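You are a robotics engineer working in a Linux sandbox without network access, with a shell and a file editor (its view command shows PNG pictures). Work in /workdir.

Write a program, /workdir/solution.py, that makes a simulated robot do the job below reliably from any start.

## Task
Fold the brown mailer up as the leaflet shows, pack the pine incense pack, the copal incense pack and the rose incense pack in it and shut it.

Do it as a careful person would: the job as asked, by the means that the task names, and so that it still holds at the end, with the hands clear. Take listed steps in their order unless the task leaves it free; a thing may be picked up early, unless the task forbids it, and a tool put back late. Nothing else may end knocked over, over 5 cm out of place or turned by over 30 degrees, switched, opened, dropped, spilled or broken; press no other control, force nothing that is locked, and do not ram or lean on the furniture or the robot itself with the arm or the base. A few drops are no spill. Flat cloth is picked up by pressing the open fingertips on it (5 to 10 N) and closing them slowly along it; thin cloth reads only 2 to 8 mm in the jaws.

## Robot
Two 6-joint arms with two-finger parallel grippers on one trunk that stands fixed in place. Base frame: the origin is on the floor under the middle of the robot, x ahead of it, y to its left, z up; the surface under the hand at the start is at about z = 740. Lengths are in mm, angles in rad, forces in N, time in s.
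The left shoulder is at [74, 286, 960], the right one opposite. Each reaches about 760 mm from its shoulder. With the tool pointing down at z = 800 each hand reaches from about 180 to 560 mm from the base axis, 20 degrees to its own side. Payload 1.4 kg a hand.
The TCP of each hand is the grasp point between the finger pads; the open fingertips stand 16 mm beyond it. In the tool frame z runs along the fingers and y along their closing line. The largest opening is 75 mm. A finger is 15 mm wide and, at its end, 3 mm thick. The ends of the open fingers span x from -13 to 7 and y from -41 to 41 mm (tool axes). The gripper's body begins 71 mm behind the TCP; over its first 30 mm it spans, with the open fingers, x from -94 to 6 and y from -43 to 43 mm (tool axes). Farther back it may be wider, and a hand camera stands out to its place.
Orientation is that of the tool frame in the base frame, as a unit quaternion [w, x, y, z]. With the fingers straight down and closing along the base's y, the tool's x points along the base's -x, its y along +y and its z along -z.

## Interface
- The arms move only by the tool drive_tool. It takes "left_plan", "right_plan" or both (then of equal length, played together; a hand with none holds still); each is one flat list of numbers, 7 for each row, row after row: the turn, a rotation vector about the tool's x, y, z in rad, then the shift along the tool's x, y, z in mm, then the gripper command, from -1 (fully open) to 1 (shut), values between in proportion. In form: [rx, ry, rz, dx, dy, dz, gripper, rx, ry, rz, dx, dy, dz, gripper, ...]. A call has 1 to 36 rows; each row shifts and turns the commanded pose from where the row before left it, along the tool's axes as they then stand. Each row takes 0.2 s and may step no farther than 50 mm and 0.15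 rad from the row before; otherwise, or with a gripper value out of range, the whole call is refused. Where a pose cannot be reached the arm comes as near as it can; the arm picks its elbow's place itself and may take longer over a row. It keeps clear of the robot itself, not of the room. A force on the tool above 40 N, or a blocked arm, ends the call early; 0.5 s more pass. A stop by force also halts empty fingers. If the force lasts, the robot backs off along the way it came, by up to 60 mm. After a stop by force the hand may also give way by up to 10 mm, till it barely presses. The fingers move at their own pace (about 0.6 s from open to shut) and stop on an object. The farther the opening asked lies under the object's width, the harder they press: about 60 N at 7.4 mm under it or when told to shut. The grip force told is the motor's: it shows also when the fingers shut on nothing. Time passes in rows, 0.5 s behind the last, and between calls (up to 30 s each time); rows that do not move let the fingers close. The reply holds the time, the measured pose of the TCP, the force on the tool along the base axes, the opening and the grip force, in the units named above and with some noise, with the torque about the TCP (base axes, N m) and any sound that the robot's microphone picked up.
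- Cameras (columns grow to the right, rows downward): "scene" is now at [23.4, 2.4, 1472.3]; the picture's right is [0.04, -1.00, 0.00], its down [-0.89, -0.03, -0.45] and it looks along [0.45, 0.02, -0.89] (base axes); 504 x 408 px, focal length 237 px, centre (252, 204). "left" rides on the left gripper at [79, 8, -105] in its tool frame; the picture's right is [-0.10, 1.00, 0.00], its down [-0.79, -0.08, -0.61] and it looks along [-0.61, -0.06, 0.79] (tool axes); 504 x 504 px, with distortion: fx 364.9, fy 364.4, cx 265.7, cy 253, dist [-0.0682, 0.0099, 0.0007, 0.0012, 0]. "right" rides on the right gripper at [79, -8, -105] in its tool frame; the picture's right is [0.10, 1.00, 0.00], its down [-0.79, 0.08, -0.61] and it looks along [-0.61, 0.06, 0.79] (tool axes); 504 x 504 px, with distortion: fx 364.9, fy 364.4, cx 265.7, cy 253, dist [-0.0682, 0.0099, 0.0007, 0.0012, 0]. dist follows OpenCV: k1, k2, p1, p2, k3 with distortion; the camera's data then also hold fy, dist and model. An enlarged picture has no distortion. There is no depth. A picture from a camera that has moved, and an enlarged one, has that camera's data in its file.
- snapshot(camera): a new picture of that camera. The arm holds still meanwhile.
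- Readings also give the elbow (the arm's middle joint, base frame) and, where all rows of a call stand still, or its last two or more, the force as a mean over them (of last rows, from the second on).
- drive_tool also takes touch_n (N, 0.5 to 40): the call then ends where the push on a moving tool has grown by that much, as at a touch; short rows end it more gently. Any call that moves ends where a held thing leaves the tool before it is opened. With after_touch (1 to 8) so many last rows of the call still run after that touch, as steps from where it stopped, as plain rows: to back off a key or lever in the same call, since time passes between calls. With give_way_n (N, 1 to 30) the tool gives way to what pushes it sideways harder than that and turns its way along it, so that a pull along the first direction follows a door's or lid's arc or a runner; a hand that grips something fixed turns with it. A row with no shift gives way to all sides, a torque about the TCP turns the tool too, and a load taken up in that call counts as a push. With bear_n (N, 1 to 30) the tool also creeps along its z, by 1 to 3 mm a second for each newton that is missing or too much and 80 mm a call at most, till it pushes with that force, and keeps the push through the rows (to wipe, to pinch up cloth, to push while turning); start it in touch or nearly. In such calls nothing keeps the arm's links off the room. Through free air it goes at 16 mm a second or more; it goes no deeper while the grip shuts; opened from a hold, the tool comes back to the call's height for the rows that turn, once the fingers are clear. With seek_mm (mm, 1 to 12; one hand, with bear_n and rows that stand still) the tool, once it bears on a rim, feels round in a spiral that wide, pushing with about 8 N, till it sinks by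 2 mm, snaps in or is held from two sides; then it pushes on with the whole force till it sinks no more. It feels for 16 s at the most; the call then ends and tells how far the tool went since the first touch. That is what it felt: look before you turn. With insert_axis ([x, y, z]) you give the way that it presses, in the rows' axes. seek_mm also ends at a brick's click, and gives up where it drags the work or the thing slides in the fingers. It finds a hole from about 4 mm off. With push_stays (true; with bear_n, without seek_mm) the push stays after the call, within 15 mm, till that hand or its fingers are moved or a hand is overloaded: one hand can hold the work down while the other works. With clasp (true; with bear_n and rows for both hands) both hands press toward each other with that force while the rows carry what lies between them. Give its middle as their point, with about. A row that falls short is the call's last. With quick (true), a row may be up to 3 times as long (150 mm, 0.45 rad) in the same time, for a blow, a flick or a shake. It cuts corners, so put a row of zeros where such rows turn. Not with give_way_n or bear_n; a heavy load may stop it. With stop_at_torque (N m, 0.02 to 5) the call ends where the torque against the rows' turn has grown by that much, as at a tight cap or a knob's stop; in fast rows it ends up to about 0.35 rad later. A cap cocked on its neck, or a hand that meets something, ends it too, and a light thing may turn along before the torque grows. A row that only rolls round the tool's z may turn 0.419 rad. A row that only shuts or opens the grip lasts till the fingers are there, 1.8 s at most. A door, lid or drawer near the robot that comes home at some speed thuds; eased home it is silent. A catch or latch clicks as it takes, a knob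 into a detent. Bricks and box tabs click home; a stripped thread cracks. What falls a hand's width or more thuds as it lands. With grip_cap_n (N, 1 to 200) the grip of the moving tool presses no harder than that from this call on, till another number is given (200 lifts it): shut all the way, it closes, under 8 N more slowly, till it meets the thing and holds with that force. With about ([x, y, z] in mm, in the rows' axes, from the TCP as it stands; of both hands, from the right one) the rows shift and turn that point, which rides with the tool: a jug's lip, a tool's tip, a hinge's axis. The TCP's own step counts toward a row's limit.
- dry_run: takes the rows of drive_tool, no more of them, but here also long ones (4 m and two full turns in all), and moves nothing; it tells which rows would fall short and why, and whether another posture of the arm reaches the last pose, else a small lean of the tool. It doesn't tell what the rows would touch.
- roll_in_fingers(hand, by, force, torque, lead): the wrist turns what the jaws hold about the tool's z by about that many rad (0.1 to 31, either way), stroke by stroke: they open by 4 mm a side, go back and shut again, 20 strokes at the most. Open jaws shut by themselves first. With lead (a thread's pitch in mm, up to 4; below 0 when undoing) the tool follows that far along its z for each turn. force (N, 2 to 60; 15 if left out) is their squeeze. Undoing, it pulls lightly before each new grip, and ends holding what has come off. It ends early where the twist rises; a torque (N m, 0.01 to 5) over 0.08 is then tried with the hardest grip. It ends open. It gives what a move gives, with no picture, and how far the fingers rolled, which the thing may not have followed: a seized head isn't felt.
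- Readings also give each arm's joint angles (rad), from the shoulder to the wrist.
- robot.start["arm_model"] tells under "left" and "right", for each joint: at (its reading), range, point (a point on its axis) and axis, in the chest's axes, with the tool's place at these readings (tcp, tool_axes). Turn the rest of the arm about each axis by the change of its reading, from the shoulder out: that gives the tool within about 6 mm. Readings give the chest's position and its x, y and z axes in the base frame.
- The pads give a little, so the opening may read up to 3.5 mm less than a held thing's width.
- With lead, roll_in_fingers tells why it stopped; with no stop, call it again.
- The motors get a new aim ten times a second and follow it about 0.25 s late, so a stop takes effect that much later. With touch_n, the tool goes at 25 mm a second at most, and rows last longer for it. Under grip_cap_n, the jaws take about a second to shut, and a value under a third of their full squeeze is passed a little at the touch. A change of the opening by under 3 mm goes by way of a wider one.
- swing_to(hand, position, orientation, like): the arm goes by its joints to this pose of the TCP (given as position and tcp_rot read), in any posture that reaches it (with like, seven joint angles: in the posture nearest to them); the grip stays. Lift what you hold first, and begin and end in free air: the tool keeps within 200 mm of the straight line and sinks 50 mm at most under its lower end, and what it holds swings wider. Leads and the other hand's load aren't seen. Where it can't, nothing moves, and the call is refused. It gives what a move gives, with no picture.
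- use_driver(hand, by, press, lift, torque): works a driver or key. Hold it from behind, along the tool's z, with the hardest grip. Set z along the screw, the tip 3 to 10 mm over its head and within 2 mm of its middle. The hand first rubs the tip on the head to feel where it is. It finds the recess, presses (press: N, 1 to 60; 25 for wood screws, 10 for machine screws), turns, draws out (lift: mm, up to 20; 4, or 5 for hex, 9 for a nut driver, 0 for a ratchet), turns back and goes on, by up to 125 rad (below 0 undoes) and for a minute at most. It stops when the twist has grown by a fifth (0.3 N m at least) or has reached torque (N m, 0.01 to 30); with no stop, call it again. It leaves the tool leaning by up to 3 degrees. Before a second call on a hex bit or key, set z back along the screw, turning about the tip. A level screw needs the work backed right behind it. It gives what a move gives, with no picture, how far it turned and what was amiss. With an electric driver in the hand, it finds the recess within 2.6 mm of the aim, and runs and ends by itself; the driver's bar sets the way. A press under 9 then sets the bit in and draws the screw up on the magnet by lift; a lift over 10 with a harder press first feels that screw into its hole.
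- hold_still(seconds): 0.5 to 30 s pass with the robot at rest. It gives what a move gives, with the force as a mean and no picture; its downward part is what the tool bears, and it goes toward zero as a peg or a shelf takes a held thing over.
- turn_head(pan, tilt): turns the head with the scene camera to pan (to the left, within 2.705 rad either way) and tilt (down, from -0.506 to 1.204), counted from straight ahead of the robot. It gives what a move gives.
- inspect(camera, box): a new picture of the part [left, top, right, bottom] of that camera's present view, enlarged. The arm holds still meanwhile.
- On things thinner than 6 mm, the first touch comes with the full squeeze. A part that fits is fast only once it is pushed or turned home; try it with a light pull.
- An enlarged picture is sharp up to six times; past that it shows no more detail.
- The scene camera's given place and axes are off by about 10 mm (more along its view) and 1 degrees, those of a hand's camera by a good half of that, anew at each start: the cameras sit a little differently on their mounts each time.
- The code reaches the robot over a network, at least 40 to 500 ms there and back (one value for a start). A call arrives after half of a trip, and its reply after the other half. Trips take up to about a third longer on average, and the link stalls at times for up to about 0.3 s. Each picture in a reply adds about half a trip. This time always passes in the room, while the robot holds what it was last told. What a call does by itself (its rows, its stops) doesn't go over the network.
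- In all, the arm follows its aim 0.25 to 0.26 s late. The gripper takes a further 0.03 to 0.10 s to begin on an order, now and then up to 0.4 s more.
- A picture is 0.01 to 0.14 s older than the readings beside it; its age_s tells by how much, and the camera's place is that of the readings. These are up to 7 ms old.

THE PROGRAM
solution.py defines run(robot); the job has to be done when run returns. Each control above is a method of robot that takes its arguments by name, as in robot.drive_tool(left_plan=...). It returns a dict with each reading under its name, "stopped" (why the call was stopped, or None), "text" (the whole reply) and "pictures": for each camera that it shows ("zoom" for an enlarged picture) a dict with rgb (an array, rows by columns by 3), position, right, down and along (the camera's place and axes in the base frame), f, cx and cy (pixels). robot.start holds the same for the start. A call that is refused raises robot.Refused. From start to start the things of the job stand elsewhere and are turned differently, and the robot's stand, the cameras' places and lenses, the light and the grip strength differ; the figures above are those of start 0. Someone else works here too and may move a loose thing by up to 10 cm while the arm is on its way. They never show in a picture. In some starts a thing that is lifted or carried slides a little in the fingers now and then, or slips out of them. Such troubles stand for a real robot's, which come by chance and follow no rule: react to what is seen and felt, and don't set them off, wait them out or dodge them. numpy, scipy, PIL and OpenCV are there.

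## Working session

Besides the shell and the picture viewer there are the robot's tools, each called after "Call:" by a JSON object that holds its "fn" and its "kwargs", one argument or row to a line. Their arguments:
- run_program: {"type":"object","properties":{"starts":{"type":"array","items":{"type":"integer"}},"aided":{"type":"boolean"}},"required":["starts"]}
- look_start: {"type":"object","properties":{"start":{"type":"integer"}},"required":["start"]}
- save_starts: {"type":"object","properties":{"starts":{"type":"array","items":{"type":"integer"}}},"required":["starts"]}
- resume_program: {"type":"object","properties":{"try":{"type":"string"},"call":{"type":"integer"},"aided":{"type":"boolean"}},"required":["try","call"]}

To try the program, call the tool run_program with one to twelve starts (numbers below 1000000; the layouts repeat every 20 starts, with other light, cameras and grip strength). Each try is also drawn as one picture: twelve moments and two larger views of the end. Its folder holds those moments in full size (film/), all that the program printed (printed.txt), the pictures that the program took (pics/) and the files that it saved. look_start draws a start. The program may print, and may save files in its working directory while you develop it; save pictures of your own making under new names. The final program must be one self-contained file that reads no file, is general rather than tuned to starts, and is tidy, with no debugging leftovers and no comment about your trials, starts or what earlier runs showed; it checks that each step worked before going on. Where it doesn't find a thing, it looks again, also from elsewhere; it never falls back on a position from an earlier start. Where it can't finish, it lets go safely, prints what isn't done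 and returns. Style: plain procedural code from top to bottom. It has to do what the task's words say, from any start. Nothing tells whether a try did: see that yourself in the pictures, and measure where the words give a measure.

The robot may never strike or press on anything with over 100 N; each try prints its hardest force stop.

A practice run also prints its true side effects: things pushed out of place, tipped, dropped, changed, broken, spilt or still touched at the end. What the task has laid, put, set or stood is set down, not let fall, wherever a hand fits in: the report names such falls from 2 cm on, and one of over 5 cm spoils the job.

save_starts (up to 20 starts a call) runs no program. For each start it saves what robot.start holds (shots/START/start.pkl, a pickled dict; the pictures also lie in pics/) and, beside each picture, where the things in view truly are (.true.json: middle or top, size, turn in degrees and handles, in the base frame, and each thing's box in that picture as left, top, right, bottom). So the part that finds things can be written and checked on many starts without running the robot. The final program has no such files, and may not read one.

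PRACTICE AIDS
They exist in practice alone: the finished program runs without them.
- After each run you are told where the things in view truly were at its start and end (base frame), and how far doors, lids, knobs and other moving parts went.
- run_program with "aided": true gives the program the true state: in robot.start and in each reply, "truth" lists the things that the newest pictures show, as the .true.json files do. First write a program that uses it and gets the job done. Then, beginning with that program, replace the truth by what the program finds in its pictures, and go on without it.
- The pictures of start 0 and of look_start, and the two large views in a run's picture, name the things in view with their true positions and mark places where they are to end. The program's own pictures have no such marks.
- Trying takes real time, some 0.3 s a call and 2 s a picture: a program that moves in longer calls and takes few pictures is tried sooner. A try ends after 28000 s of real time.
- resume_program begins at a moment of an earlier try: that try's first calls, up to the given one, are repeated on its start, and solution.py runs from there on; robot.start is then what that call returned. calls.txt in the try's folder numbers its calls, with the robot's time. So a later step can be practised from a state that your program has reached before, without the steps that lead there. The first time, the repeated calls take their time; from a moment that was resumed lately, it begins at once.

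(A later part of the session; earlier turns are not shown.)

```bash
cd /workdir && cat src/f_fold.py
```

```text
# ---------------------------------------------------------------- folding: shared means
# Places and directions are written for the left side and mirrored for the right.

CREASE_STIFFNESS = 0.064
PINCH_PRESS = 24.0
HOLD_PRESS = 24.0
ASLANT = 329.0, 49.0
STRAIGHT = 376.0
TURNED = vec(385, 5, 110)
PACKING = vec(384, 0, -4)


def mirrored(side, point):
    return vec(*point) * (1, SIDE[side], 1)


def mirrored_axes(side, R):
    return frame(mirrored(side, R[:, 2]), mirrored(side, R[:, 0]))


def leaning(side, lean, towards, camera):
    """Tool axes of a hand that leans from upright towards a compass direction (0: the lid, 90: its own side),
    with the camera towards another."""
    return frame(-mirrored(side, (sin(lean) * cos(towards), sin(lean) * sin(towards), cos(lean))),
                 mirrored(side, (cos(camera), sin(camera), 0)))


def box_goal(rig, tip, R, gap=0.0, force=NO_FORCE):
    spin = rz(rig["box"][2])
    return in_room(rig["box"], tip), spin @ R, gap, spin @ force


def tip_in_box(rig, hand):
    return in_box(rig["box"], tip_pose(rig, hand)[0])


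def set_after(angle):
    """The angle to which a crease springs back from a fold."""
    return float(np.clip(min(0.66 * angle - 12, 0.5 * angle - 2), 0, 71))


def crease_moment(name, rest, angle):
    """What it takes (N mm) to hold a crease that rests at one angle at another."""
    _, crease, outward, outline = PANELS[name]
    ends = [p @ vec(outward[1], outward[0]) for p in np.array(outline) if abs((p - crease) @ outward) < 0.1]
    return CREASE_STIFFNESS * np.ptp(ends) * max(angle - max(rest, set_after(angle)), 0)


def above(goal, height):
    """The same pose without force, drawn back along the fingers until it is this high over the table."""
    tip, R, gap, _ = goal
    return tip - R[:, 2] * (TABLE + height - tip[2]) / -R[2, 2], R, gap, NO_FORCE


def lifted(goal, height):
    return vec(*goal[0][:2], TABLE + height), goal[1], goal[2], NO_FORCE


def behind_lid(rig, hand):
    """While the blank lies aslant, its raised lid stands between the left hand's side and the floor."""
    return hand == "left" and 20 < rig["box"][2] < 80 and rig["folds"]["back"] > 25


def hold_down(rig, hand, point, R, press=HOLD_PRESS, hover=14, level=CARD):
    """Pin the mailer to the table with shut fingertips."""
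    goal = box_goal(rig, (*point, level + 3), R)
    travel(rig, **{hand: lifted(goal, 190 if behind_lid(rig, hand) else max(min(110, rig["goal"][hand][0][2] - TABLE), level + 45))})
    drive(rig, **{hand: [lifted(goal, level - CARD + hover)]})
    settle(rig, hand)
    rig["hold"] = hand, goal, press
    drive(rig, 70, **{hand: [goal, holding(rig, NO_FORCE)]})


def holding(rig, push):
    """The holding hand's goal while the other hand pushes the mailer with this force."""
    _, (tip, R, gap, _), press = rig["hold"]
    return tip, R, gap, vec(-0.7 * push[0], -0.7 * push[1], -press)


def drive_held(rig, speed, hand, path, **options):
    return drive(rig, speed, **options, **{hand: path, rig["hold"][0]: [holding(rig, goal[3]) for goal in path]})


def let_go(rig, height=110):
    hand, goal, _ = rig.pop("hold")
    free = goal[0], goal[1], 0.0, NO_FORCE
    drive(rig, 150, **{hand: [goal, free, moved(rig, hand, free, (0, 0, 14)), lifted(free, 190 if behind_lid(rig, hand) else height)]})


def stand_aside(rig, *hands):
    """The hands go out of the head camera's way, turning only once they are past the lid."""
    near = {hand: 170 - SIDE[hand] * in_box(rig["box"], rig["goal"][hand][0])[1] for hand in hands or SIDE}
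    if max(near.values()) > 40 and rig["folds"]["back"] > 70 and abs(rig["box"][2]) < 30:
        drive(rig, 220, **{hand: [moved(rig, hand, rig["goal"][hand], (0, max(way, 0), 0))] for hand, way in near.items()})
    travel(rig, **{hand: (vec(330, rig["box"][1] / 2 + 340 * SIDE[hand], 900 + 40 * behind_lid(rig, hand)), rx(-20 * SIDE[hand]) @ DOWN, rig["goal"][hand][2], NO_FORCE)
                   for hand in near})


def slide(rig, target):
    """Two fingertips on the table, set in notches of the blank's outline, take it along to a place (x, y, turn).

    The hands lean away from their shoulders as far as they reach, because then the tips neither dig in nor jump."""
    start = rig["box"]
    forwards = in_box(start, in_room(target, (0, -158, 0)))[0] > 0
    notches = {"left": vec(123, 134, 0), "right": vec(-55 if forwards else 55, -162, 0)}
    if in_room(start, notches["right"])[0] < 215:
        notches["right"], target = vec(123, -134, 0), (start + target) / 2

    def place(share):
        return start + (target - start) * (share ** (1.5 if target[0] > start[0] else 0.7), share, share)

    def tip_goal(hand, tilt, share, height=0, press=0, pull=0):
        tip = in_room(place(share), notches[hand] + (0, 0, height))
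        ahead = in_room(place(share), notches[hand]) - in_room(place(max(share - 0.1, 0)), notches[hand])
        R = turn(np.cross((0, 0, 1), tip - shoulder(hand)), tilt) @ rz(place(share)[2] / 2) @ leaning(hand, 9, 90, 90)
        return tip, R, 0.0, pull * ahead / max(np.linalg.norm(ahead), 0.7) - (0, 0, press)

    tilts = {hand: [next((tilt for tilt in range(24, -40, -3) if reachable(hand, tip_goal(hand, tilt, share), 0.28)), 24)
                    for share in (0, 0.5, 1)] for hand in SIDE}

    def both(*stages):
        return {hand: [tip_goal(hand, np.interp(stage[0], (0, 0.5, 1), tilt), *stage) for stage in stages] for hand, tilt in tilts.items()}

    travel(rig, **{hand: path[0] for hand, path in both((0, 80)).items()})
    drive(rig, 160, **both((0, 12)))
    settle(rig, *SIDE)
    drive(rig, 24, **both((0, 0, 2.5)))
    DEBUG("   table", [tip_in_box(rig, hand) for hand in SIDE], notches["right"])
    drive(rig, 60, **both(*[(share, 0, 2.8, 2.4) for share in np.linspace(0.05, 1, 8)]))
    for _ in range(3):
        lags = {hand: (rig["goal"][hand][0] - tip_pose(rig, hand)[0]) * (1, 1, 0) for hand in SIDE}
        DEBUG("   slide", start, target, tilts, [tip_pose(rig, hand)[0] - rig["goal"][hand][0] for hand in SIDE], live(rig))
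        if max(np.linalg.norm(lag) for lag in lags.values()) < 6:
            break
        drive(rig, 60, **{hand: [(*rig["goal"][hand][:3], rig["goal"][hand][3] + np.clip(0.11 * lag, -2, 2))] for hand, lag in lags.items()})
    rig["box"] = np.array(target, float)
    stood = {hand: (*tip_pose(rig, hand), 0.0, NO_FORCE) for hand in SIDE}
    drive(rig, 110, **{hand: [goal, moved(rig, hand, goal, (0, 6, 12)), moved(rig, hand, goal, (0, 14, 80))] for hand, goal in stood.items()})


def pinch_up(rig, side, name, edge, outward, camera, lean, roll, squeeze):
    """Raise a flat flap: one fingertip pins its crease, the other pinches its edge, and the hand rolls; tells if the pinch held."""
    out, span, wide = vec(*outward, 0), 69.0, 75.0
    upright = frame(-vec(*vec(*camera) * sin(lean), cos(lean)), (*camera, 0))

    def rolled(angle, gap, press, rise=0, inwards=0):
        spin = turn(np.cross(out, (0, 0, 1)), angle)
        inner = vec(*edge, CARD + rise) - out * (span + 2.5 if angle < 0 else span - 1)
        return box_goal(rig, mirrored(side, inner + spin @ out * (gap or span - 3) / 2),
                        mirrored_axes(side, spin @ upright), gap, mirrored(side, -inwards * out - (0, 0, press)))

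    over = rolled(-2.5, wide, 0)
    travel(rig, **{side: above(over, 60)})
    drive(rig, **{side: [above(over, 9)]})
    settle(rig, side)
    away = rz(rig["box"][2]) @ mirrored(side, out)
    for retry in range(4):
        drive(rig, 70, **{side: [over, above(over, 9)] * (retry > 0) + [over, rolled(-2.5, wide, PINCH_PRESS)]})
        miss = (tip_pose(rig, side)[0] - over[0]) @ away
        DEBUG("   landed %.1f" % miss)
        if -2 < miss < 4.5:
            break
        rig["trim"][side] = rig["trim"][side] - 0.8 * (miss - 1) * away
    drive(rig, 70, **{side: [rolled(-2.5, wide, PINCH_PRESS, 0, 4)]})
    angles = np.linspace(4, roll, 7)
    grip(rig, side, 0.0, squeeze)
    for part in (angles[:3], angles[3:], ()):
        DEBUG("   pinch gap", rig["read"][side + "_opening"], live(rig))
        if rig["read"][side + "_opening"] < span - 10:
            drive(rig, 140, cap=200, **{side: [above(rig["goal"][side], 10), above(over, 100)]})
            return False
        if len(part):
            drive(rig, 55, **{side: [rolled(a, 0.0, PINCH_PRESS - 3) for a in part]})
    rest = rig["folds"][name] = set_after(roll)
    drive(rig, 140, **{side: [rolled((roll + rest) / 2, 0.0, PINCH_PRESS), rolled(rest, 0.0, 10)]})
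    grip(rig, side, wide)
    last = rolled(rest, wide, 0, 2)
    drive(rig, 140, cap=200, **{side: [last, above(last, 100)]})
    return True


def push_goal(rig, folds, name, spot, R, moment, lever, riding=(0, 0), clear=0.0):
    """Where shut fingertips push a panel at a flat spot, and with what force.

    While the panel lies flatter than riding[1] degrees its edge, at spot, rides on the fingers riding[0] behind their tips."""
    outward, normal = panel_directions(folds, name)
    back, face = panel_directions(dict(folds, **{name: max(folds[name], riding[1])}), name)
    stand_off = CARD / 2 + clear + 6.3 * abs(face @ R[:, 0]) + 2.7 * abs(face @ R[:, 1])
    tip = on_panel(folds, name, (*spot, CARD / 2)) - riding[0] * back - stand_off * face
    return box_goal(rig, tip, R, 0.0, 0.7 * moment / lever * normal)


def push_fold(rig, hand, name, goal_at, target, corrections=3):
    """Push a panel round to the target angle and ease it back; goal_at gives the hand's goal for an angle and a moment."""
    rest = rig["folds"][name]
    path = [goal_at(a, crease_moment(name, rest, a)) for a in np.linspace(rest, target, int((target - rest) / 12) + 2)]
    drive_held(rig, 90, hand, path)
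    goal, normal = path[-1], unit(path[-1][0] - goal_at(target - 2, crease_moment(name, rest, target))[0])
    for _ in range(corrections):
        short = (goal[0] - tip_pose(rig, hand)[0]) @ normal
        DEBUG("   push", name, "short %.1f" % short, "miss", in_box(rig["box"], goal[0]) - tip_in_box(rig, hand), rig["read"][hand + "_force"], goal[3])
        if short < 3:
            break
        goal = (*goal[:3], goal[3] + normal * min(0.3 * short, 3))
        drive_held(rig, 90, hand, [goal])
    PEEK(rig, hand)
    rest = max(rest, set_after(target))
    angles = np.linspace(target, rest - 7, int((target - rest) / 15) + 2)[1:]
    drive_held(rig, 160, hand, [goal_at(a, 0.6 * crease_moment(name, rest, a)) for a in angles])
    rig["folds"][name] = rest


def moved(rig, side, goal, step):
    """A goal without force, shifted by a step in the mailer's axes."""
    return goal[0] + rz(rig["box"][2]) @ mirrored(side, step), goal[1], goal[2], NO_FORCE


# ---------------------------------------------------------------- folding the tray

def lift_strip(rig, side):
    return pinch_up(rig, side, side + " inner", (-26, 260), (0, 1), (-1, 0), 14, 48, 10)


def lift_front(rig):
    hand = "left" if rig["box"][1] > -12 else "right"
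    return pinch_up(rig, hand, "front", (-118.5, -60 * SIDE[hand]), (-1, 0), (0, 1), 12, 40, 14)


def lid_corner_goal(rig, side, angle, moment):
    """Shut fingertips under the lid as it carries the back wall along: at its far corner, where there is most room,
    then nearer to the wall, so that the lid itself bends less."""
    u, v = np.interp(angle, (50, 92), (211, 145)), np.interp(angle, (30, 85), (84, -50))
    folds = dict(rig["folds"], back=angle, lid=moment * (u - 118.7) / (u - 47.5) / 18)
    return push_goal(rig, folds, "lid", (u, v * SIDE[side]), leaning(side, np.interp(angle, (6, 28), (58, 75)), 50, 130),
                     moment, u - 50, clear=np.interp(angle, (25, 80), (7, 2)))


def reach_under_lid(rig, side, angle):
    start = lid_corner_goal(rig, side, angle, 0)
    outside = moved(rig, side, start, (30, 42, 4))
    travel(rig, **{side: lifted(outside, max(110, outside[0][2] - TABLE))})
    drive(rig, 160, **{side: [moved(rig, side, outside, (0, 0, 10))]})
    settle(rig, side)
    drive(rig, 80, **{side: [outside, start]})


def push_lid_up(rig, side, target):
    for _ in range(2):
        push_fold(rig, side, "back", lambda angle, moment: lid_corner_goal(rig, side, angle, moment), target, 0)
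    drive(rig, 200, **{side: [moved(rig, side, rig["goal"][side], (40, 75, 0))]})


def lift_back(rig):
    """Pressing the raised front wall flat tips the blank, so that the other hand gets under the lid and pushes it up."""
    angle = max(rig["folds"]["back"], 7.0)
    if angle < 12:
        hold_down(rig, "right", (-90, -30), leaning("right", 24, 110, 120), 8, 28)
        reach_under_lid(rig, "left", angle); PEEK(rig, 0)
        let_go(rig, 40)
    hold_down(rig, "right", (-9, -88), leaning("right", 43, 140, 130), 19, 24)
    if angle >= 12:
        reach_under_lid(rig, "left", angle)
    rig["folds"]["back"] = angle
    push_lid_up(rig, "left", 114)
    let_go(rig)


def push_front(rig, side, target):
    """One push on the front wall from outside, as deep under its edge as the fingers get."""
    depth = min(71 * sin(rig["folds"]["front"]) - 3, 26)

    def goal_at(angle, moment):
        return push_goal(rig, dict(rig["folds"], front=angle), "front", (-118.5, -74), ry(-13) @ rz(-90) @ DOWN, moment / 2,
                         71 - depth * (angle > 64), (depth, 64))

    outside = moved(rig, side, goal_at(rig["folds"]["front"], 0), (-8 - 0.45 * depth, 0, 0))
    travel(rig, **{side: lifted(outside, 100)})
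    drive(rig, 140, **{side: [moved(rig, side, outside, (0, 0, 14))]})
    settle(rig, side)
    drive(rig, 80, **{side: [outside]})
    push_fold(rig, side, "front", goal_at, target)
    outside = moved(rig, side, rig["goal"][side], (-10, 0, 0))
    drive(rig, 200, **{side: [outside, lifted(outside, 100)]})


def push_ear(rig, side, wall, target):
    """Turn an ear in, from under its edge."""
    name, end = "%s %s ear" % (side, wall), {"front": -1, "back": 1}[wall]
    R = leaning(side, 46, 109, 160) if wall == "back" else leaning(side, 38, 82, 186)

    def goal_at(angle, moment):
        return push_goal(rig, dict(rig["folds"], **{name: angle}), name, (end * 89, 153 * SIDE[side]), R, moment,
                         43 - 16 * (angle > 50), (16, 50))

    start = goal_at(rig["folds"][name], 0)
    outside = moved(rig, side, start, (0, 26, 0))
    travel(rig, **{side: lifted(outside, 110)})
    drive(rig, 160, **{side: [outside]})
    settle(rig, side)
    drive(rig, 90, **{side: [start]})
    push_fold(rig, side, name, goal_at, target)
    outside = moved(rig, side, rig["goal"][side], (0, 22, 5))
    drive(rig, 200, **{side: [outside, above(outside, 110)]})


# The roll of a side wall: the folds of outer wall, top and inner wall; how far from its crease one fingertip touches
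# the inner wall; the hand's lean and opening; the force that it exerts (inwards, upwards).
ROLL = np.array([
    (0, 0, 8, 51, 36, 0, 0, 0), (12, 4, 22, 48, 40, 0, 0.3, 0.6), (30, 8, 36, 48, 47, 20, 0.8, 0.7),
    (46, 9, 40, 52, 53, 75, 1.2, 0.3), (62, 10, 45, 55, 55, 75, 1.5, -0.5), (74, 14, 56, 56, 48, 75, 1.2, -1.5),
    (80, 20, 72, 56, 33, 68, 1.3, -2.8), (83, 26, 86, 55, 26, 59, 1.3, -3.2), (85, 32, 100, 53, 15, 46, 1, -3),
    (88, 42, 113, 50, 3, 28, 0, -1), (90, 70, 107, 48, 0, 12, 0, 0)])
# Seating the rolled wall with the palm: the jaws' opening, the push and the hand's tilt.
SEATING = ((8.8, 20, 14), (8.8, 26, 14), (8.8, 31, 14), (13, 31, 14), (8.8, 31, 17), (13, 33, 12), (7.5, 33, 14), (13, 34, 17), (8.8, 34, 11))


def roll_goal(rig, side, outer, top, inner, reach, lean, gap, inwards, upwards):
    folds = dict(rig["folds"], **{side + " outer": outer, side + " top": top, side + " inner": inner})
    R = rx(-lean * SIDE[side]) @ DOWN
    touch = on_panel(folds, side + " inner", (-31, (191.1 + reach) * SIDE[side], -2.5 * (outer + top + inner < 140)))
    return box_goal(rig, touch + R[:, 1] * SIDE[side] * gap / 2, R, gap, mirrored(side, (0, -inwards, upwards))), folds


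def roll_side(rig, side):
    """Raise the outer wall and roll the inner one over the ears until its tab clicks into the floor."""
    path = [roll_goal(rig, side, *row)[0] for row in ROLL]
    outside = moved(rig, side, lifted(path[0], 7), (0, 28, 0))
    travel(rig, **{side: lifted(outside, 70)})
    drive(rig, 140, **{side: [lifted(outside, 14)]})
    settle(rig, side)
    drive(rig, 70, **{side: [outside, path[0]]})
    drive_held(rig, 70, side, path[1:])
    DEBUG("   roll miss", in_box(rig["box"], path[-1][0]) - tip_in_box(rig, side), live(rig))

    def seated(height, gap, press, tilt=14):
        return box_goal(rig, mirrored(side, (-32, 110, height)), ry(tilt) @ DOWN, gap, vec(0, 0, -press))

    clicks = rig["clicks"]
    drive_held(rig, 70, side, [seated(26, 8.8, 0), seated(7, 8.8, 10)])
    for gap, press, tilt in SEATING:
        drive_held(rig, 60, side, [seated(7, gap, press, tilt)], pause=1)
        DEBUG("   press", press, tip_in_box(rig, side), rig["read"][side + "_force"], live(rig))
        if rig["clicks"] > clicks and press > 20 and gap < 9:
            break
    rig["folds"].update({"%s %s" % (side, name): 90.0 for name in ("outer", "top", "inner", "front ear", "back ear")})
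    drive_held(rig, 120, side, [seated(12, 8.8, 0), seated(16, 26, 0), seated(40, 26, 0, 0), seated(110, 26, 0, -10)])
    return rig["clicks"] > clicks


def front_grip(rig, inner=-47.5, gap=0.0, force=NO_FORCE):
    """Upright jaws astride the front wall, the inner fingertip on the floor, the camera towards the wall's nearer end."""
    return box_goal(rig, (inner - gap / 2, rig["along"], CARD + 2), frame((0, 0, -1), (0, rig["along"], 0)), gap, vec(*force))


def keep_front(rig, hand):
    """The hand has the front wall in its jaws: it tells where the mailer is and holds it from now on."""
    drive(rig, 100, pause=1, **{hand: [front_grip(rig, force=(0, 0, -14))]})
    tip, R = tip_pose(rig, hand)
    spin = np.degrees(rotvec(R @ rig["goal"][hand][1].T)[2])
    rig["box"] = vec(*(tip + rz(spin) @ (in_room(rig["box"], (0, 0, 0)) - rig["goal"][hand][0]))[:2], rig["box"][2] + spin)
    DEBUG("   box", rig["box"], rig["read"][hand + "_opening"], live(rig))
    rig["hold"] = hand, front_grip(rig), 20


def square_front(rig):
    """Shut the right jaws on the leaning front wall, so that its ears snap under the side walls' tops."""
    rig["along"] = -20
    over = front_grip(rig, -36, 72.0)
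    travel(rig, right=lifted(over, 100))
    settle(rig, "right")
    drive(rig, 110, right=[over, front_grip(rig, -36, 72.0, (0, 0, -8))])
    drive(rig, 35, cap=200, right=[front_grip(rig, -42, 40.0, (-1, 0, -12)), front_grip(rig, -45, 22.0, (-2, 0, -18))])
    for twist, press in ((5, 25), (8, 29), (11, 32), (13, 32)):
        drive(rig, 45, pause=2, right=[front_grip(rig, force=(-twist, 0, -press))])
        tilt = np.degrees(np.arcsin((tip_pose(rig, "right")[1][:, 2] @ rz(rig["box"][2]))[0]))
        DEBUG("   square", twist, "tilt %.1f" % tilt, tip_in_box(rig, "right"), rig["read"]["right_opening"], live(rig))
        if tilt < 3 and 1 < rig["read"]["right_opening"] < 5:
            break
    else:
        raise Stopped("the front wall didn't snap upright")
    rig["folds"]["front"] = 90.0
    keep_front(rig, "right")


def prop_lid(rig):
    """Push the lid up as far as the back wall goes easily; its ears keep it there, and the tray no longer tips backwards."""
    rest = rig["folds"]["back"]
    reach_under_lid(rig, "left", rest - 5)
    drive_held(rig, 90, "left", [lid_corner_goal(rig, "left", angle, crease_moment("back", rest, angle)) for angle in np.linspace(rest, 78, 5)])
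    PEEK(rig, 0)
    drive(rig, 200, left=[moved(rig, "left", rig["goal"]["left"], (45, 10, 0)), moved(rig, "left", rig["goal"]["left"], (90, 75, 0))])
    PEEK(rig, 0)
    rig["folds"]["back"] = 72.0


def open_on_front(rig):
    return front_grip(rig, -33.5, min(28.0 + 90 * cos(rig["folds"]["front"]), 75.0))


def take_front(rig, hand, along=20):
    rig["along"] = along
    over = open_on_front(rig)
    travel(rig, **{hand: lifted(over, 100)})
    settle(rig, hand)
    drive(rig, 130, **{hand: [lifted(over, 12)]})
    drive(rig, 45, **{hand: [lifted(over, 5), lifted(front_grip(rig, -42, 10.0), 5)]})
    if not 1 < grip(rig, hand, 0.0) < 9:
        raise Stopped("the front wall isn't in the jaws")
    keep_front(rig, hand)


def leave_front(rig):
    """The outer finger gives way, so that the wall's spring doesn't shift the mailer."""
    hand, goal, _ = rig.pop("hold")
    over = open_on_front(rig)
    drive(rig, 80, pause=1, **{hand: [goal, lifted(front_grip(rig, -46, over[2]), 7)]})
    drive(rig, 130, **{hand: [lifted(over, 30), lifted(over, 110)]})


def carry(rig, *places):
    """Carry the mailer by its front wall through some places (x, y, turn)."""
    hand, places = rig["hold"][0], (rig["box"], *places)
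    way = [lifted(front_grip(dict(rig, box=a + (b - a) * share)), CARD + 9) for a, b in zip(places, places[1:]) for share in np.linspace(0, 1, 7)]
    drive(rig, 110, **{hand: way})
    settle(rig, hand)
    rig["box"] = np.array(places[-1], float)
    keep_front(rig, hand)


def over_lid(rig, u, gap):
    """The left hand above the upright lid of the mailer that is turned to the left."""
    return in_room(rig["box"], (u, 10, 252)), ry(-24) @ DOWN, gap, NO_FORCE


def square_back(rig):
    """With the lid to the left, push the back wall upright until its ears snap under the side walls' tops."""
    def pusher(u, force=0):
        return box_goal(rig, (u, -5, 63), leaning("left", 82, 0, 90), 0.0, vec(-force, 0, 0))

    start = 62 + 63 / np.tan(np.radians(rig["folds"]["back"] - 6))
    behind = max(start + 70, 80 + 228 * cos(rig["folds"]["back"] - 6))
    travel(rig, left=lifted(pusher(behind), 130))
    drive(rig, 160, left=[lifted(pusher(behind - 20), 70), pusher(start + 10)])
    settle(rig, "left")
    drive(rig, 70, left=[pusher(start), pusher(68, 4)], right=[front_grip(rig, force=(0, 0, -28))])
    for force in (13, 18, 22, 26, 30):
        drive(rig, 70, pause=1, left=[pusher(54, force)], right=[front_grip(rig, force=(0.2 * force, 0, -28))])
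        width = (tip_in_box(rig, "left") - tip_in_box(rig, "right"))[0]
        DEBUG("   square", force, "width %.1f" % width, tip_in_box(rig, "left"), tip_in_box(rig, "right"), live(rig))
        if width < 96:
            break
    rig["folds"].update(back=90.0 if width < 96 else 76.0, front=83.0)
    drive(rig, 160, left=[pusher(56), pusher(90), lifted(pusher(130), 130)], right=[front_grip(rig, force=(0, 0, -14))])
```

```bash
cd /workdir && cat src/e_track.py && cat t1.py && sed -n 1,60p fk2.py
```

```text
# ---------------------------------------------------------------- following the mailer as it is folded

def rim_points(step=6.0):
    """For each panel, flat points along its outline (which runs clockwise) and their outward directions."""
    rims = {}
    for name, (_, _, _, outline) in PANELS.items():
        corners, points, outward = np.array(outline, float), [], []
        for a, b in zip(corners, np.roll(corners, -1, 0)):
            length = np.linalg.norm(b - a)
            tx, ty = (b - a) / length
            for s in np.arange(4, length - 3.9, step):
                points.append((*(a + vec(tx, ty) * s), CARD / 2))
                outward.append((-ty, tx, 0))
        rims[name] = np.array(points), np.array(outward)
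    return rims


RIMS = rim_points()


def shadow_of(view, box, folds):
    """The pixels that the mailer covers."""
    mask = np.zeros(view["light"].shape, np.uint8)
    for name, (R, t) in placings(folds).items():
        outline = np.array(PANELS[name][3])
        for z in (0, CARD):
            corners = project(view, in_room(box, np.c_[outline, np.full(len(outline), z)] @ R.T + t))
            cv2.fillPoly(mask, [np.round(16 * corners).astype(np.int32)], 1, shift=4)
    return mask


def skyline_edges(view, box, folds, reach):
    """Where the mailer's outline meets the table in a picture: for each panel its flat points, their pixels and normals."""
    mask, kinds, edges = (shadow_of(view, box, folds) | view["hidden"]).astype(np.float32), card_map(view), {}
    steps = np.arange(-reach - 5, reach + 5.1, 0.5)
    for name, (R, t) in placings(folds).items():
        flat, outward = RIMS[name]

        def pixels(points):
            return project(view, in_room(box, points @ R.T + t))

        at = pixels(flat)
        along = unit(pixels(flat + np.cross((0, 0, 1), outward)) - at + 1e-9)
        across = pixels(flat + outward) - at
        across = unit(across - along * (across * along).sum(1, keepdims=True) + 1e-9)
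        flat = flat + np.sign(((pixels(flat + (0, 0, 1)) - at) * across).sum(1))[:, None] * (0, 0, CARD / 2)
        at = pixels(flat)
        line = at[:, None] + across[:, None] * steps[None, :, None]
        red, kind = sample(view["red"], line), sample(kinds, line, 0)
        fits = np.where((kind[:, 3:-17] > 0.5) & (kind[:, 20:] < -0.5), np.nan_to_num(red[:, 8:-12] - red[:, 12:-8]), 0)
        found = (fits.max(1) > 0.08) & (sum(sample(mask, at + k * across, 1) for k in (3, 6, 9)) < 0.3)
        edges[name] = flat[found], (at + across * steps[10:-10][fits.argmax(1), None])[found], across[found]
    return edges


def skyline_misses(view, box, folds, edges):
    return np.concatenate([edge_misses(view, box, (edges[name][0] @ R.T + t, *edges[name][1:]))
                           for name, (R, t) in placings(folds).items()])


def arms_in(rig, view):
    """The pixels that the arms and their plate cover."""
    plate = project(view, np.array([(x, y, 852) for x, y in ((172, -450), (172, 450), (40, 450), (40, -450))], float))
    mask = cv2.fillPoly(np.zeros(view["light"].shape, np.uint8), [plate.astype(np.int32)], 1)
    for hand in SIDE:
        tip, R = tip_pose(rig, hand)
        links = links_at(hand, joints_for(hand, tip - R @ TIP, R))
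        joints = [t + L @ point for (L, t), point in zip(links, JOINT_POINT)][1:]
        parts = [(a, b, 52) for a, b in zip(joints, joints[1:] + [tip + R @ (-44, 0, -110)])]
        parts += [(tip + R @ (0, y, -8), tip + R @ (x, y, -90), 16) for x in (0, -40, -80) for y in np.linspace(-0.5, 0.5, 3) * rig["goal"][hand][2]]
        for a, b, radius in parts + [(tip + R @ (0, 0, -140), tip + R @ (85, 0, -129), 26)]:
            for point in np.linspace(a, b, 9):
                size = radius * view["f"][0] / max((point - view["p"]) @ view["R"][:, 2], 100)
                cv2.circle(mask, tuple(int(x) for x in project(view, point)), int(size), 1, -1)
    return mask > 0


def card_or_not(view):
    """+1 where a pixel is card, -1 where it is surely something else, 0 where it is too dark to tell or hidden."""
    return np.where(card_map(view) > 0, 1, np.where(view["light"] > 4.2, -1, card_map(view))) * ~view["hidden"]


def search_mailer(view, box, folds):
    """Rough place of the partly folded mailer when it isn't where it was thought to be."""
    kinds, tries = cv2.resize(card_or_not(view).astype(np.float32), None, fx=0.25, fy=0.25, interpolation=cv2.INTER_AREA), []
    for spin in range(-48, 49, 6):
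        shape = cv2.resize(shadow_of(view, box + (0, 0, spin), folds).astype(np.float32), kinds.shape[::-1], interpolation=cv2.INTER_AREA)
        _, best, _, corner = cv2.minMaxLoc(cv2.matchTemplate(np.pad(kinds, 32), shape, cv2.TM_CCORR))
        middle = project(view, in_room(box, (0, 0, 30))) + 4 * (np.array(corner) - 32)
        tries.append((best, (*on_plane(view, middle, TABLE + 30)[0, :2], box[2] + spin)))
    return vec(*max(tries)[1])


def fit_mailer(view, box, folds, unsure):
    """The mailer's place and the folds that best explain a picture, and the share of their outline that isn't card."""
    kinds = card_or_not(view)
    hollow = project(view, in_room(box, [(u, v, z) for u in (-40, 44) for v in (-104, 104) for z in (0, 56)]))
    hollow = cv2.fillConvexPoly(np.zeros(kinds.shape, np.uint8), cv2.convexHull(hollow.astype(np.int32)), 1) > 0
    kinds[hollow & (view["red"] > -0.29)] = 1
    names = list(unsure) + [name for name in folds if name not in unsure and name != "floor"]
    start = np.r_[box, [folds[name] for name in names]]
    spread = np.r_[100, 100, 100, [15] * len(unsure), [2] * (len(names) - len(unsure))]

    def state(x):
        return x[:3], dict(folds, **dict(zip(names, x[3:])))

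    def overlap(x):
        return kinds[shadow_of(view, *state(x)) > 0].sum() - 1.5 * abs(x - start).sum() - 3 * (((x - start) / spread) ** 2).sum()

    def search(x, order):
        for scale in (1, 0.5, 0.25):
            for k in order:
                tries = np.arange(-3, 4) * (8, 8, 3)[k] if k < 3 else np.arange(-3, 4) * 12 if scale < 1 else np.r_[0, np.arange(-6, 115, 12) - x[k]]
                x = max((x + np.eye(len(x))[k] * scale * move for move in tries), key=overlap)
        return x

    def refine(x):
        for reach in (16, 8, 3):
            edges, before = skyline_edges(view, *state(x), reach), np.where(spread > 2, x, start)
            x = least_squares(lambda x: np.r_[skyline_misses(view, *state(x[1:]), edges) + x[0], (x[1:] - before) / spread, 3 * x[0]],
                              np.r_[0, x], loss="soft_l1", f_scale=reach / 6, max_nfev=6).x[1:]
        return x

    hinges = list(range(3, 3 + len(unsure)))
    x = max(refine(search(start, hinges)), refine(search(start, [0, 1, 2] + hinges)), key=overlap)
    x = max(x, refine(search(x, hinges + [0, 1, 2])), key=overlap)
    inside = cv2.erode(shadow_of(view, *state(x)), np.ones((5, 5), np.uint8)) > 0
    return *state(x), (kinds[inside] < 0).mean()


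def locate(rig, *unsure):
    """Measure the place of the partly folded mailer anew, and the folds named."""
    for half_width in (310, 420):
        view = look_down(rig, in_room(rig["box"], (30, 0, 40)), half_width)
        view["hidden"] = arms_in(rig, view)
        start = rig["box"] if half_width == 310 else search_mailer(view, rig["box"], rig["folds"])
        box, folds, missed = fit_mailer(view, start, rig["folds"], unsure)
        DEBUG("   locate", box - rig["box"], {name: round(folds[name]) for name in (*unsure, "back", "lid")}, "missed %.3f" % missed); KEEP(rig, view, unsure)
        if missed < 0.025:
            break
    if missed > 0.045:
        raise Failed("the mailer isn't seen in the shape that it should have")
    rig["box"], rig["view"] = box, view
    rig["folds"].update({name: folds[name] for name in (*unsure, "back", "lid")})


def lid_in(view, box):
    """The folds of lid and front wall, by the shade past the lid's ridge and by the wall's corrugated rim.

    None if the rim is hidden, as it is unless the tuck flap is behind it."""
    def along_edge(name, x, angles):
        flat = np.array([(x, v, 0) for v in (*range(-85, -15), *range(15, 85))], float)
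        return np.array([sample(view["light"], project(view, in_room(box, on_panel(dict(FLAT, **{"back": 90, name: a}), name, flat))), 0)
                         for a in angles])

    rims = along_edge("front", -118.5, range(68, 94))
    rough = np.median(abs(rims[:, 2:] - rims[:, :-2]), 1)
    level = np.percentile(along_edge("lid", 210.6, range(48, 96)), 70, 1)
    if rough.max() > 6 * np.median(rough):
        return {"front": 67.0 + rough.argmax(), "lid": 49.0 + np.r_[level[:-3] - level[3:] > 0.14, True].argmax()}
import solution as S
from solution import *
def marg(hand,g):
    q=joints_for(hand,g[0]-g[1]@TIP,g[1]); m=np.minimum(q-JOINT_LOW,JOINT_HIGH-q); m[2]=min(m[2],q[2]-.3); return np.degrees(m.min()),m.argmin()+1
for bx,spin in ((384,-4),(384,-10),(384,-16),(400,-10),(370,-10)):
    rig={'box':vec(bx,0,spin)}
    print('box',bx,spin)
    for al in (55,63,70,76):
        out=[]
        for T,B in ((0,85),(30,82),(60,80),(90,80),(105,80),(120,80),(60,91)):
            R,t=placing(dict(FLAT,back=B,tuck=T),'tuck'); ax=R@rz(al)@frame((-1,0,0),(0,-1,0))
            out.append('%3.0f/J%d'%marg('left',box_goal(rig,R@(250,66,1.5)+t,ax)))
        print('  tuck al',al,*out)
    for hand in SIDE:
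      for lean in (55,63,70):
        out=[]
        for u,v in ((-10,200),(10,150),(10,104),(44,57),(52,57)):
            out.append('%3.0f/J%d'%marg(hand,box_goal(rig,mirrored(hand,(u,v,126)),leaning(hand,lean,90,270))))
        print('  wing',hand,lean,*out)
"""margins of commanded poses (with force lead) per step: plate, joints"""
import sys, numpy as np, runpy
G=runpy.run_path('solution.py'); g=G['run'].__globals__; globals().update({k:v for k,v in g.items() if k[:2]!='__'})
none=lambda *a,**k: None
M={}
def plate(tip,R):
    x,_,z=(tip+HAND_BALLS[:,:3]@R.T).T
    return (np.maximum(x-162,z-852)-HAND_BALLS[:,3]-(8,8,8,8,0,0,0)).min()
def fdrive(rig,speed=120,pause=0,cap=None,**paths):
    f=sys._getframe(1)
    while f.f_code.co_name in ('settle','drive_held','travel','grip','push_fold','keep_front'): f=f.f_back
    name=f.f_code.co_name+('<'+f.f_back.f_code.co_name+str(f.f_back.f_lineno%100) if f.f_code.co_name in('hold_down','pinch_up') else '')
    for h,path in paths.items():
        for goal in path:
            p,R=command_for(rig,h,goal); m=M.setdefault(name+':'+h[0],[999,999])
            m[0]=min(m[0],plate(p+R@TIP,R)); m[1]=min(m[1],np.degrees(reach_margin(h,p,R)))
        rig['goal'][h]=path[-1]; rig['read'][h+'_opening']=path[-1][2] or (66. if 'pinch' in name else 3.)
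g.update(drive=fdrive,tip_pose=lambda rig,h: rig['goal'][h][:2],DEBUG=none,PEEK=none,live=none,CHECK=none,STAGE=none,locate=none,look=none)
def rig_at(box,**folds):
    return {'box':np.array(box,float),'cal':{h:np.zeros(22) for h in SIDE},'folds':dict(FLAT,**{k.replace('_',' '):v for k,v in folds.items()}),'clicks':0,
            'goal':{h:park_pose(h) for h in SIDE},'trim':{h:np.zeros(3) for h in SIDE},'read':{h+'_force':0 for h in SIDE}}
def show(tag,lim=(24,9)):
    print(tag,'  '.join('%s %.0f/%.0f'%(k,*v) for k,v in M.items() if v[0]<lim[0] or v[1]<lim[1])); M.clear()
if __name__=='__main__':
    for turn_ in (40,48,56,64):
        O=np.r_[HALF_OUTLINE,HALF_OUTLINE*(1,-1)]; ext=(O[:,0]*cos(turn_)-O[:,1]*sin(turn_)).max(); x=578-ext
        for y in (-90,-40,-10,30,70):
            rig=rig_at((x-6,y,turn_)); raise_back(rig); rig['folds'].update(back=52.,front=13.); raise_front(rig)
            move_mailer(rig,rig['box']*(1,1,0),vec(376,y,0)); show('turn %d x %.0f y %d'%(turn_,x,y))
```

```bash
cd /workdir && grep -n "wing\|tuck\|\"lid\"" src/b_see.py | head -20; sed -n '/^def placing/,/^def in_room/p' src/b_see.py; ls runs/075_start132 runs/075_start132/film; sed -E 's/ (L|R)(fe|be|i|o|t)=[0-9.]+//g' runs/075_start132/debug.txt | sed -n '/== tops/,$p' | cut -c1-200 | head -70
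```

```text
74:        "lid": ("back", (118.7, 0), (1, 0), whole([(118.7, 102), (210.6, 102)])),
75:        "tuck": ("lid", (210.6, 0), (1, 0), whole([(210.6, 97.5), (255, 97), (265, 94.3), (272.5, 87), (275.5, 77)]))}
77:    wing = [(121.5, 102), (121.5, 110), (124.5, 117), (132.5, 133.5), (144.5, 149.5), (160, 164), (182, 164), (203.5, 102)]
82:                ("wing", "lid", 102, wing),
def placings(folds):
    """For each panel, the turn and shift that take it from its flat place to where the folds (degrees) put it."""
    placed = {"floor": (np.eye(3), np.zeros(3))}
    for name, (parent, crease, outward, _) in PANELS.items():
        if parent:
            R, t = placed[parent]
            step, crease = rot(np.radians(folds[name]) * vec(outward[1], -outward[0], 0)), vec(*crease, CARD / 2)
            placed[name] = R @ step, t + R @ (crease - step @ crease)
    return placed


def placing(folds, name):
    return placings(folds)[name]


def on_panel(folds, name, flat_points):
    R, t = placing(folds, name)
    return np.asarray(flat_points, float) @ R.T + t


def panel_directions(folds, name):
    """A panel's direction away from its crease, and the way that it moves as it is folded further."""
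    R, _ = placing(folds, name)
    return R @ (*PANELS[name][2], 0), R[:, 2]


HALF_OUTLINE = np.array([
    (-118.5, 11), (-118.5, 110), (-116.5, 110), (-116, 128), (-101.5, 153), (-55, 153), (-51.5, 149.5),
    (-49, 155), (-49, 184.4), (-44.8, 184.4), (-42, 260), (42, 260), (44.8, 184.4), (49, 184.4), (49, 155),
    (51.5, 149.5), (55, 153), (101.5, 153), (116, 128), (116.5, 110), (121.5, 110), (124.5, 117),
    (132.5, 133.5), (144.5, 149.5), (160, 164), (182, 164), (203.5, 102), (210.6, 102), (210.6, 97.5),
    (255, 97), (265, 94.3), (272.5, 87), (275.5, 77), (275.5, 0)])


def outline_points(step=5.0):
    """Points on the top edge of the flat blank, and their outward normals."""
    points, normals = [], []
    for a, b in zip(HALF_OUTLINE[:-1], HALF_OUTLINE[1:]):
        length = np.linalg.norm(b - a)
        tx, ty = (b - a) / length
        for s in np.arange(3, length - 2.9, step) if length > 9 else ():
            x, y = a + vec(tx, ty) * s
            if y < 259 or abs(x) > 13:
                points += [(x, y, CARD), (x, -y, CARD)]
                normals += [(-ty, tx, 0), (-ty, -tx, 0)]
    return np.array(points), np.array(normals)


def in_room(box, points):
runs/075_start132:
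calls.txt
debug.txt
film
film.png
kept.pkl
log.pkl
pics
printed.txt
s103.pkl
s114.pkl
s125.pkl
s159.pkl
s182.pkl
s195.pkl
s208.pkl
s221.pkl
s254.pkl
s287.pkl
s327.pkl
s343.pkl
s361.pkl
s379.pkl
s399.pkl
s409.pkl
s426.pkl
s443.pkl
s460.pkl
s477.pkl
s490.pkl
s510.pkl
s524.pkl
solution.py

runs/075_start132/film:
00_0s.png
01_34s.png
02_70s.png
03_108s.png
04_156s.png
05_222s.png
06_277s.png
07_388s.png
08_542s.png
09_667s.png
10_783s.png
11_892s.png
== tops 662s call 399
   top [ -12.1 -109.6   69.5] B=89.8 F=79.7 | 380 -5 741 yaw -93 tilt 0
   top [-14.4 112.3  70.6] B=89.7 F=79.7 | 380 -5 741 yaw -93 tilt 0
   locate [-0.1  0.  -0. ] {'back': 89, 'lid': 1} missed 0.000
   true | 380 -5 741 yaw -93 tilt 0 | mine [379.2  -6.8  -2.9]
== folding the right wing 684s call 409
      live F=82.5 Rw=130.4 | 381 -6 741 yaw -93 tilt 0
   wing [-9.7  7.3  2.7] 7.9 F=82.6 LID=4.0 Rw=172.0 | 381 -6 742 yaw -93 tilt 0
   locate [ 1.2 -1.1 -0.1] {'right wing': 77, 'back': 85, 'lid': 0} missed 0.001
   true Rw=75.4 | 381 -6 741 yaw -93 tilt 0 | mine [380.4  -7.9  -3.1]
== folding the right wing 715s call 426
      live F=82.7 Rw=127.1 | 381 -6 741 yaw -93 tilt 0
   wing [-8.   4.7  0.9] 7.9 F=82.8 LID=4.9 Rw=172.0 | 381 -6 741 yaw -93 tilt 0
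   locate [ 0.2 -0.6 -0. ] {'right wing': 98, 'back': 86, 'lid': -1} missed 0.001
   true Rw=95.7 | 381 -6 741 yaw -93 tilt 0 | mine [380.7  -8.4  -3.1]
== folding the left wing 746s call 443
      live F=83.3 Lw=128.1 | 381 -5 741 yaw -93 tilt 0
   wing [-5.8 -6.8  4. ] 8.2 F=83.4 Lw=172.0 LID=5.3 | 381 -5 741 yaw -93 tilt 0
   locate [ 0.8  0.5 -0.5] {'left wing': 80, 'back': 85, 'lid': -2} missed 0.004
   true Lw=78.7 Rw=95.7 | 381 -5 741 yaw -93 tilt 0 | mine [381.4  -7.9  -3.6]
== folding the left wing 778s call 460
      live F=83.4 Lw=127.6 | 380 -5 741 yaw -94 tilt 0
   wing [-3.4 -6.8  2.2] 7.9 F=83.5 Lw=172.0 LID=5.9 | 380 -5 741 yaw -94 tilt 0
   locate [-1.3  0.8 -0.6] {'left wing': 96, 'back': 87, 'lid': -4} missed 0.000
   true Rw=95.6 | 380 -5 741 yaw -94 tilt 0 | mine [380.1  -7.1  -4.2]
== folding the tuck flap 808s call 477
   tuck [-0.1 -3.2  1.7] 2.1 B=82.2 F=83.4 Lw=96.1 LID=5.1 Rw=95.6 TUCK=21.3 | 374 -3 743 yaw -96 tilt 1
   tuck [-1.  -3.7  1.1] 2.2 B=80.0 F=83.4 Lw=96.1 LID=13.2 Rw=95.6 TUCK=55.9 | 372 0 741 yaw -101 tilt 0
   tuck [13.3 -2.1 -4.9] 3.3 B=82.3 F=83.3 Lw=96.1 LID=31.1 Rw=95.6 TUCK=73.6 | 385 0 748 yaw -107 tilt 3
      live B=82.3 F=83.3 Lw=96.1 LID=12.6 TUCK=35.8 | 378 -2 741 yaw -101 tilt 0
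   locate [-2.7  4.1 -7.1] {'tuck': 44, 'back': 91, 'lid': -3} missed 0.002
   true Rw=95.6 | 378 -2 741 yaw -101 tilt 0 | mine [377.4  -3.1 -11.3]
== lowering the lid 834s call 490
   cradle (8, 66) [ 7.6 -0.6  7.1] 65.7 B=82.3 F=83.2 Lw=96.1 LID=23.7 Rw=95.6 TUCK=45.8 | 378 -1 741 yaw -101 tilt 0
   cradle (14, 82) [ 4.2 -1.1 10. ] 65.7 B=83.0 F=83.2 Lw=96.1 LID=30.6 Rw=95.6 TUCK=55.6 | 378 -1 741 yaw -101 tilt 0
   cradle (17, 98) [-3.2 -1.3  8.5] 65.8 B=83.1 F=83.2 Lw=103.9 LID=35.1 Rw=95.6 TUCK=68.0 | 378 -1 741 yaw -101 tilt 0
   cradle (20, 116) [-11.5  -1.5   8.9] 48.2 B=83.1 F=83.2 Lw=104.7 LID=43.8 Rw=95.6 TUCK=69.6 | 383 -2 741 yaw -101 tilt 0
   cradle (27, 119) [-4.7 -4.9 -9.7] 47.9 B=83.1 F=83.2 Lw=99.3 LID=67.0 Rw=95.5 TUCK=52.2 | 403 -10 741 yaw -101 tilt 0
   cradle (36, 120) [ -4.   -5.7 -12.2] 47.9 B=83.1 F=83.1 Lw=96.1 LID=76.2 Rw=95.5 TUCK=45.3 | 403 -10 741 yaw -101 tilt 0
   cradle (45, 120) [ -1.1  -5.8 -14.8] 49.0 B=83.3 F=83.1 Lw=96.0 LID=83.4 Rw=95.5 TUCK=43.7 | 404 -10 741 yaw -101 tilt 0
   cradle (53, 119) [ -1.  -5. -13.] 48.9 B=83.4 F=83.1 Lw=96.0 LID=86.7 Rw=95.5 TUCK=42.0 | 404 -10 741 yaw -101 tilt 0
   cradle (60, 116) [ 3.8 -5.  -9.8] 45.2 B=83.4 F=83.1 Lw=96.0 LID=86.7 Rw=95.5 TUCK=41.7 | 406 -11 741 yaw -102 tilt 0
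   lid 63 [-2.1 -4.1 -9.3] B=84.1 F=83.1 Lw=96.0 LID=86.5 Rw=95.5 TUCK=37.0 | 402 -10 741 yaw -102 tilt 0
   lid 70 [ 0.7 -2.8 -6.6] B=84.6 F=83.0 Lw=96.0 LID=87.5 TUCK=36.2 | 399 -9 741 yaw -102 tilt 0
   lid 84 [ 4.5 -2.3 -0.9] B=84.7 F=82.1 Lw=96.0 LID=90.7 TUCK=21.4 | 399 -9 741 yaw -102 tilt 0
   lid 90 [ 5.2 -2.5 -3.6] B=84.7 F=80.7 Lw=96.0 LID=96.2 TUCK=-7.5 | 399 -9 741 yaw -102 tilt 0
      live F=80.6 Lw=96.0 LID=61.8 Rw=95.5 TUCK=13.0 | 399 -9 741 yaw -102 tilt 0
   locate [ 20.  -12.   -0.6] {'back': 84, 'lid': 88} missed 0.008
   true Rw=95.4 | 398 -12 741 yaw -102 tilt 0 | mine [397.4 -15.1 -11.9]
== front {'front': np.float64(80.0), 'lid': np.float64(73.0)} 865s call 510
   front [-31.6 -51.2  60.6] [-14.8  58.6  69.5] F=80.3 Lw=95.8 LID=71.9 Rw=95.2 TUCK=16.5 | 425 -79 742 yaw -100 tilt 1
      live B=84.4 F=80.3 Lw=95.8 LID=55.6 TUCK=16.5 | 423 -84 741 yaw -98 tilt 0
   locate [ 24.8 -70.9   3.1] {'back': 82, 'lid': 88} missed 0.048
   locate [ 26.9 -71.4   3.2] {'back': 86, 'lid': 88} missed 0.002
   true Rw=95.2 | 423 -84 741 yaw -98 tilt 0 | mine [424.3 -86.4  -8.7]
== front None 891s call 524
FAILED the tuck flap didn't go in behind the front wall ([('front None', 890.8)], ['shut_lid:2043'])
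```

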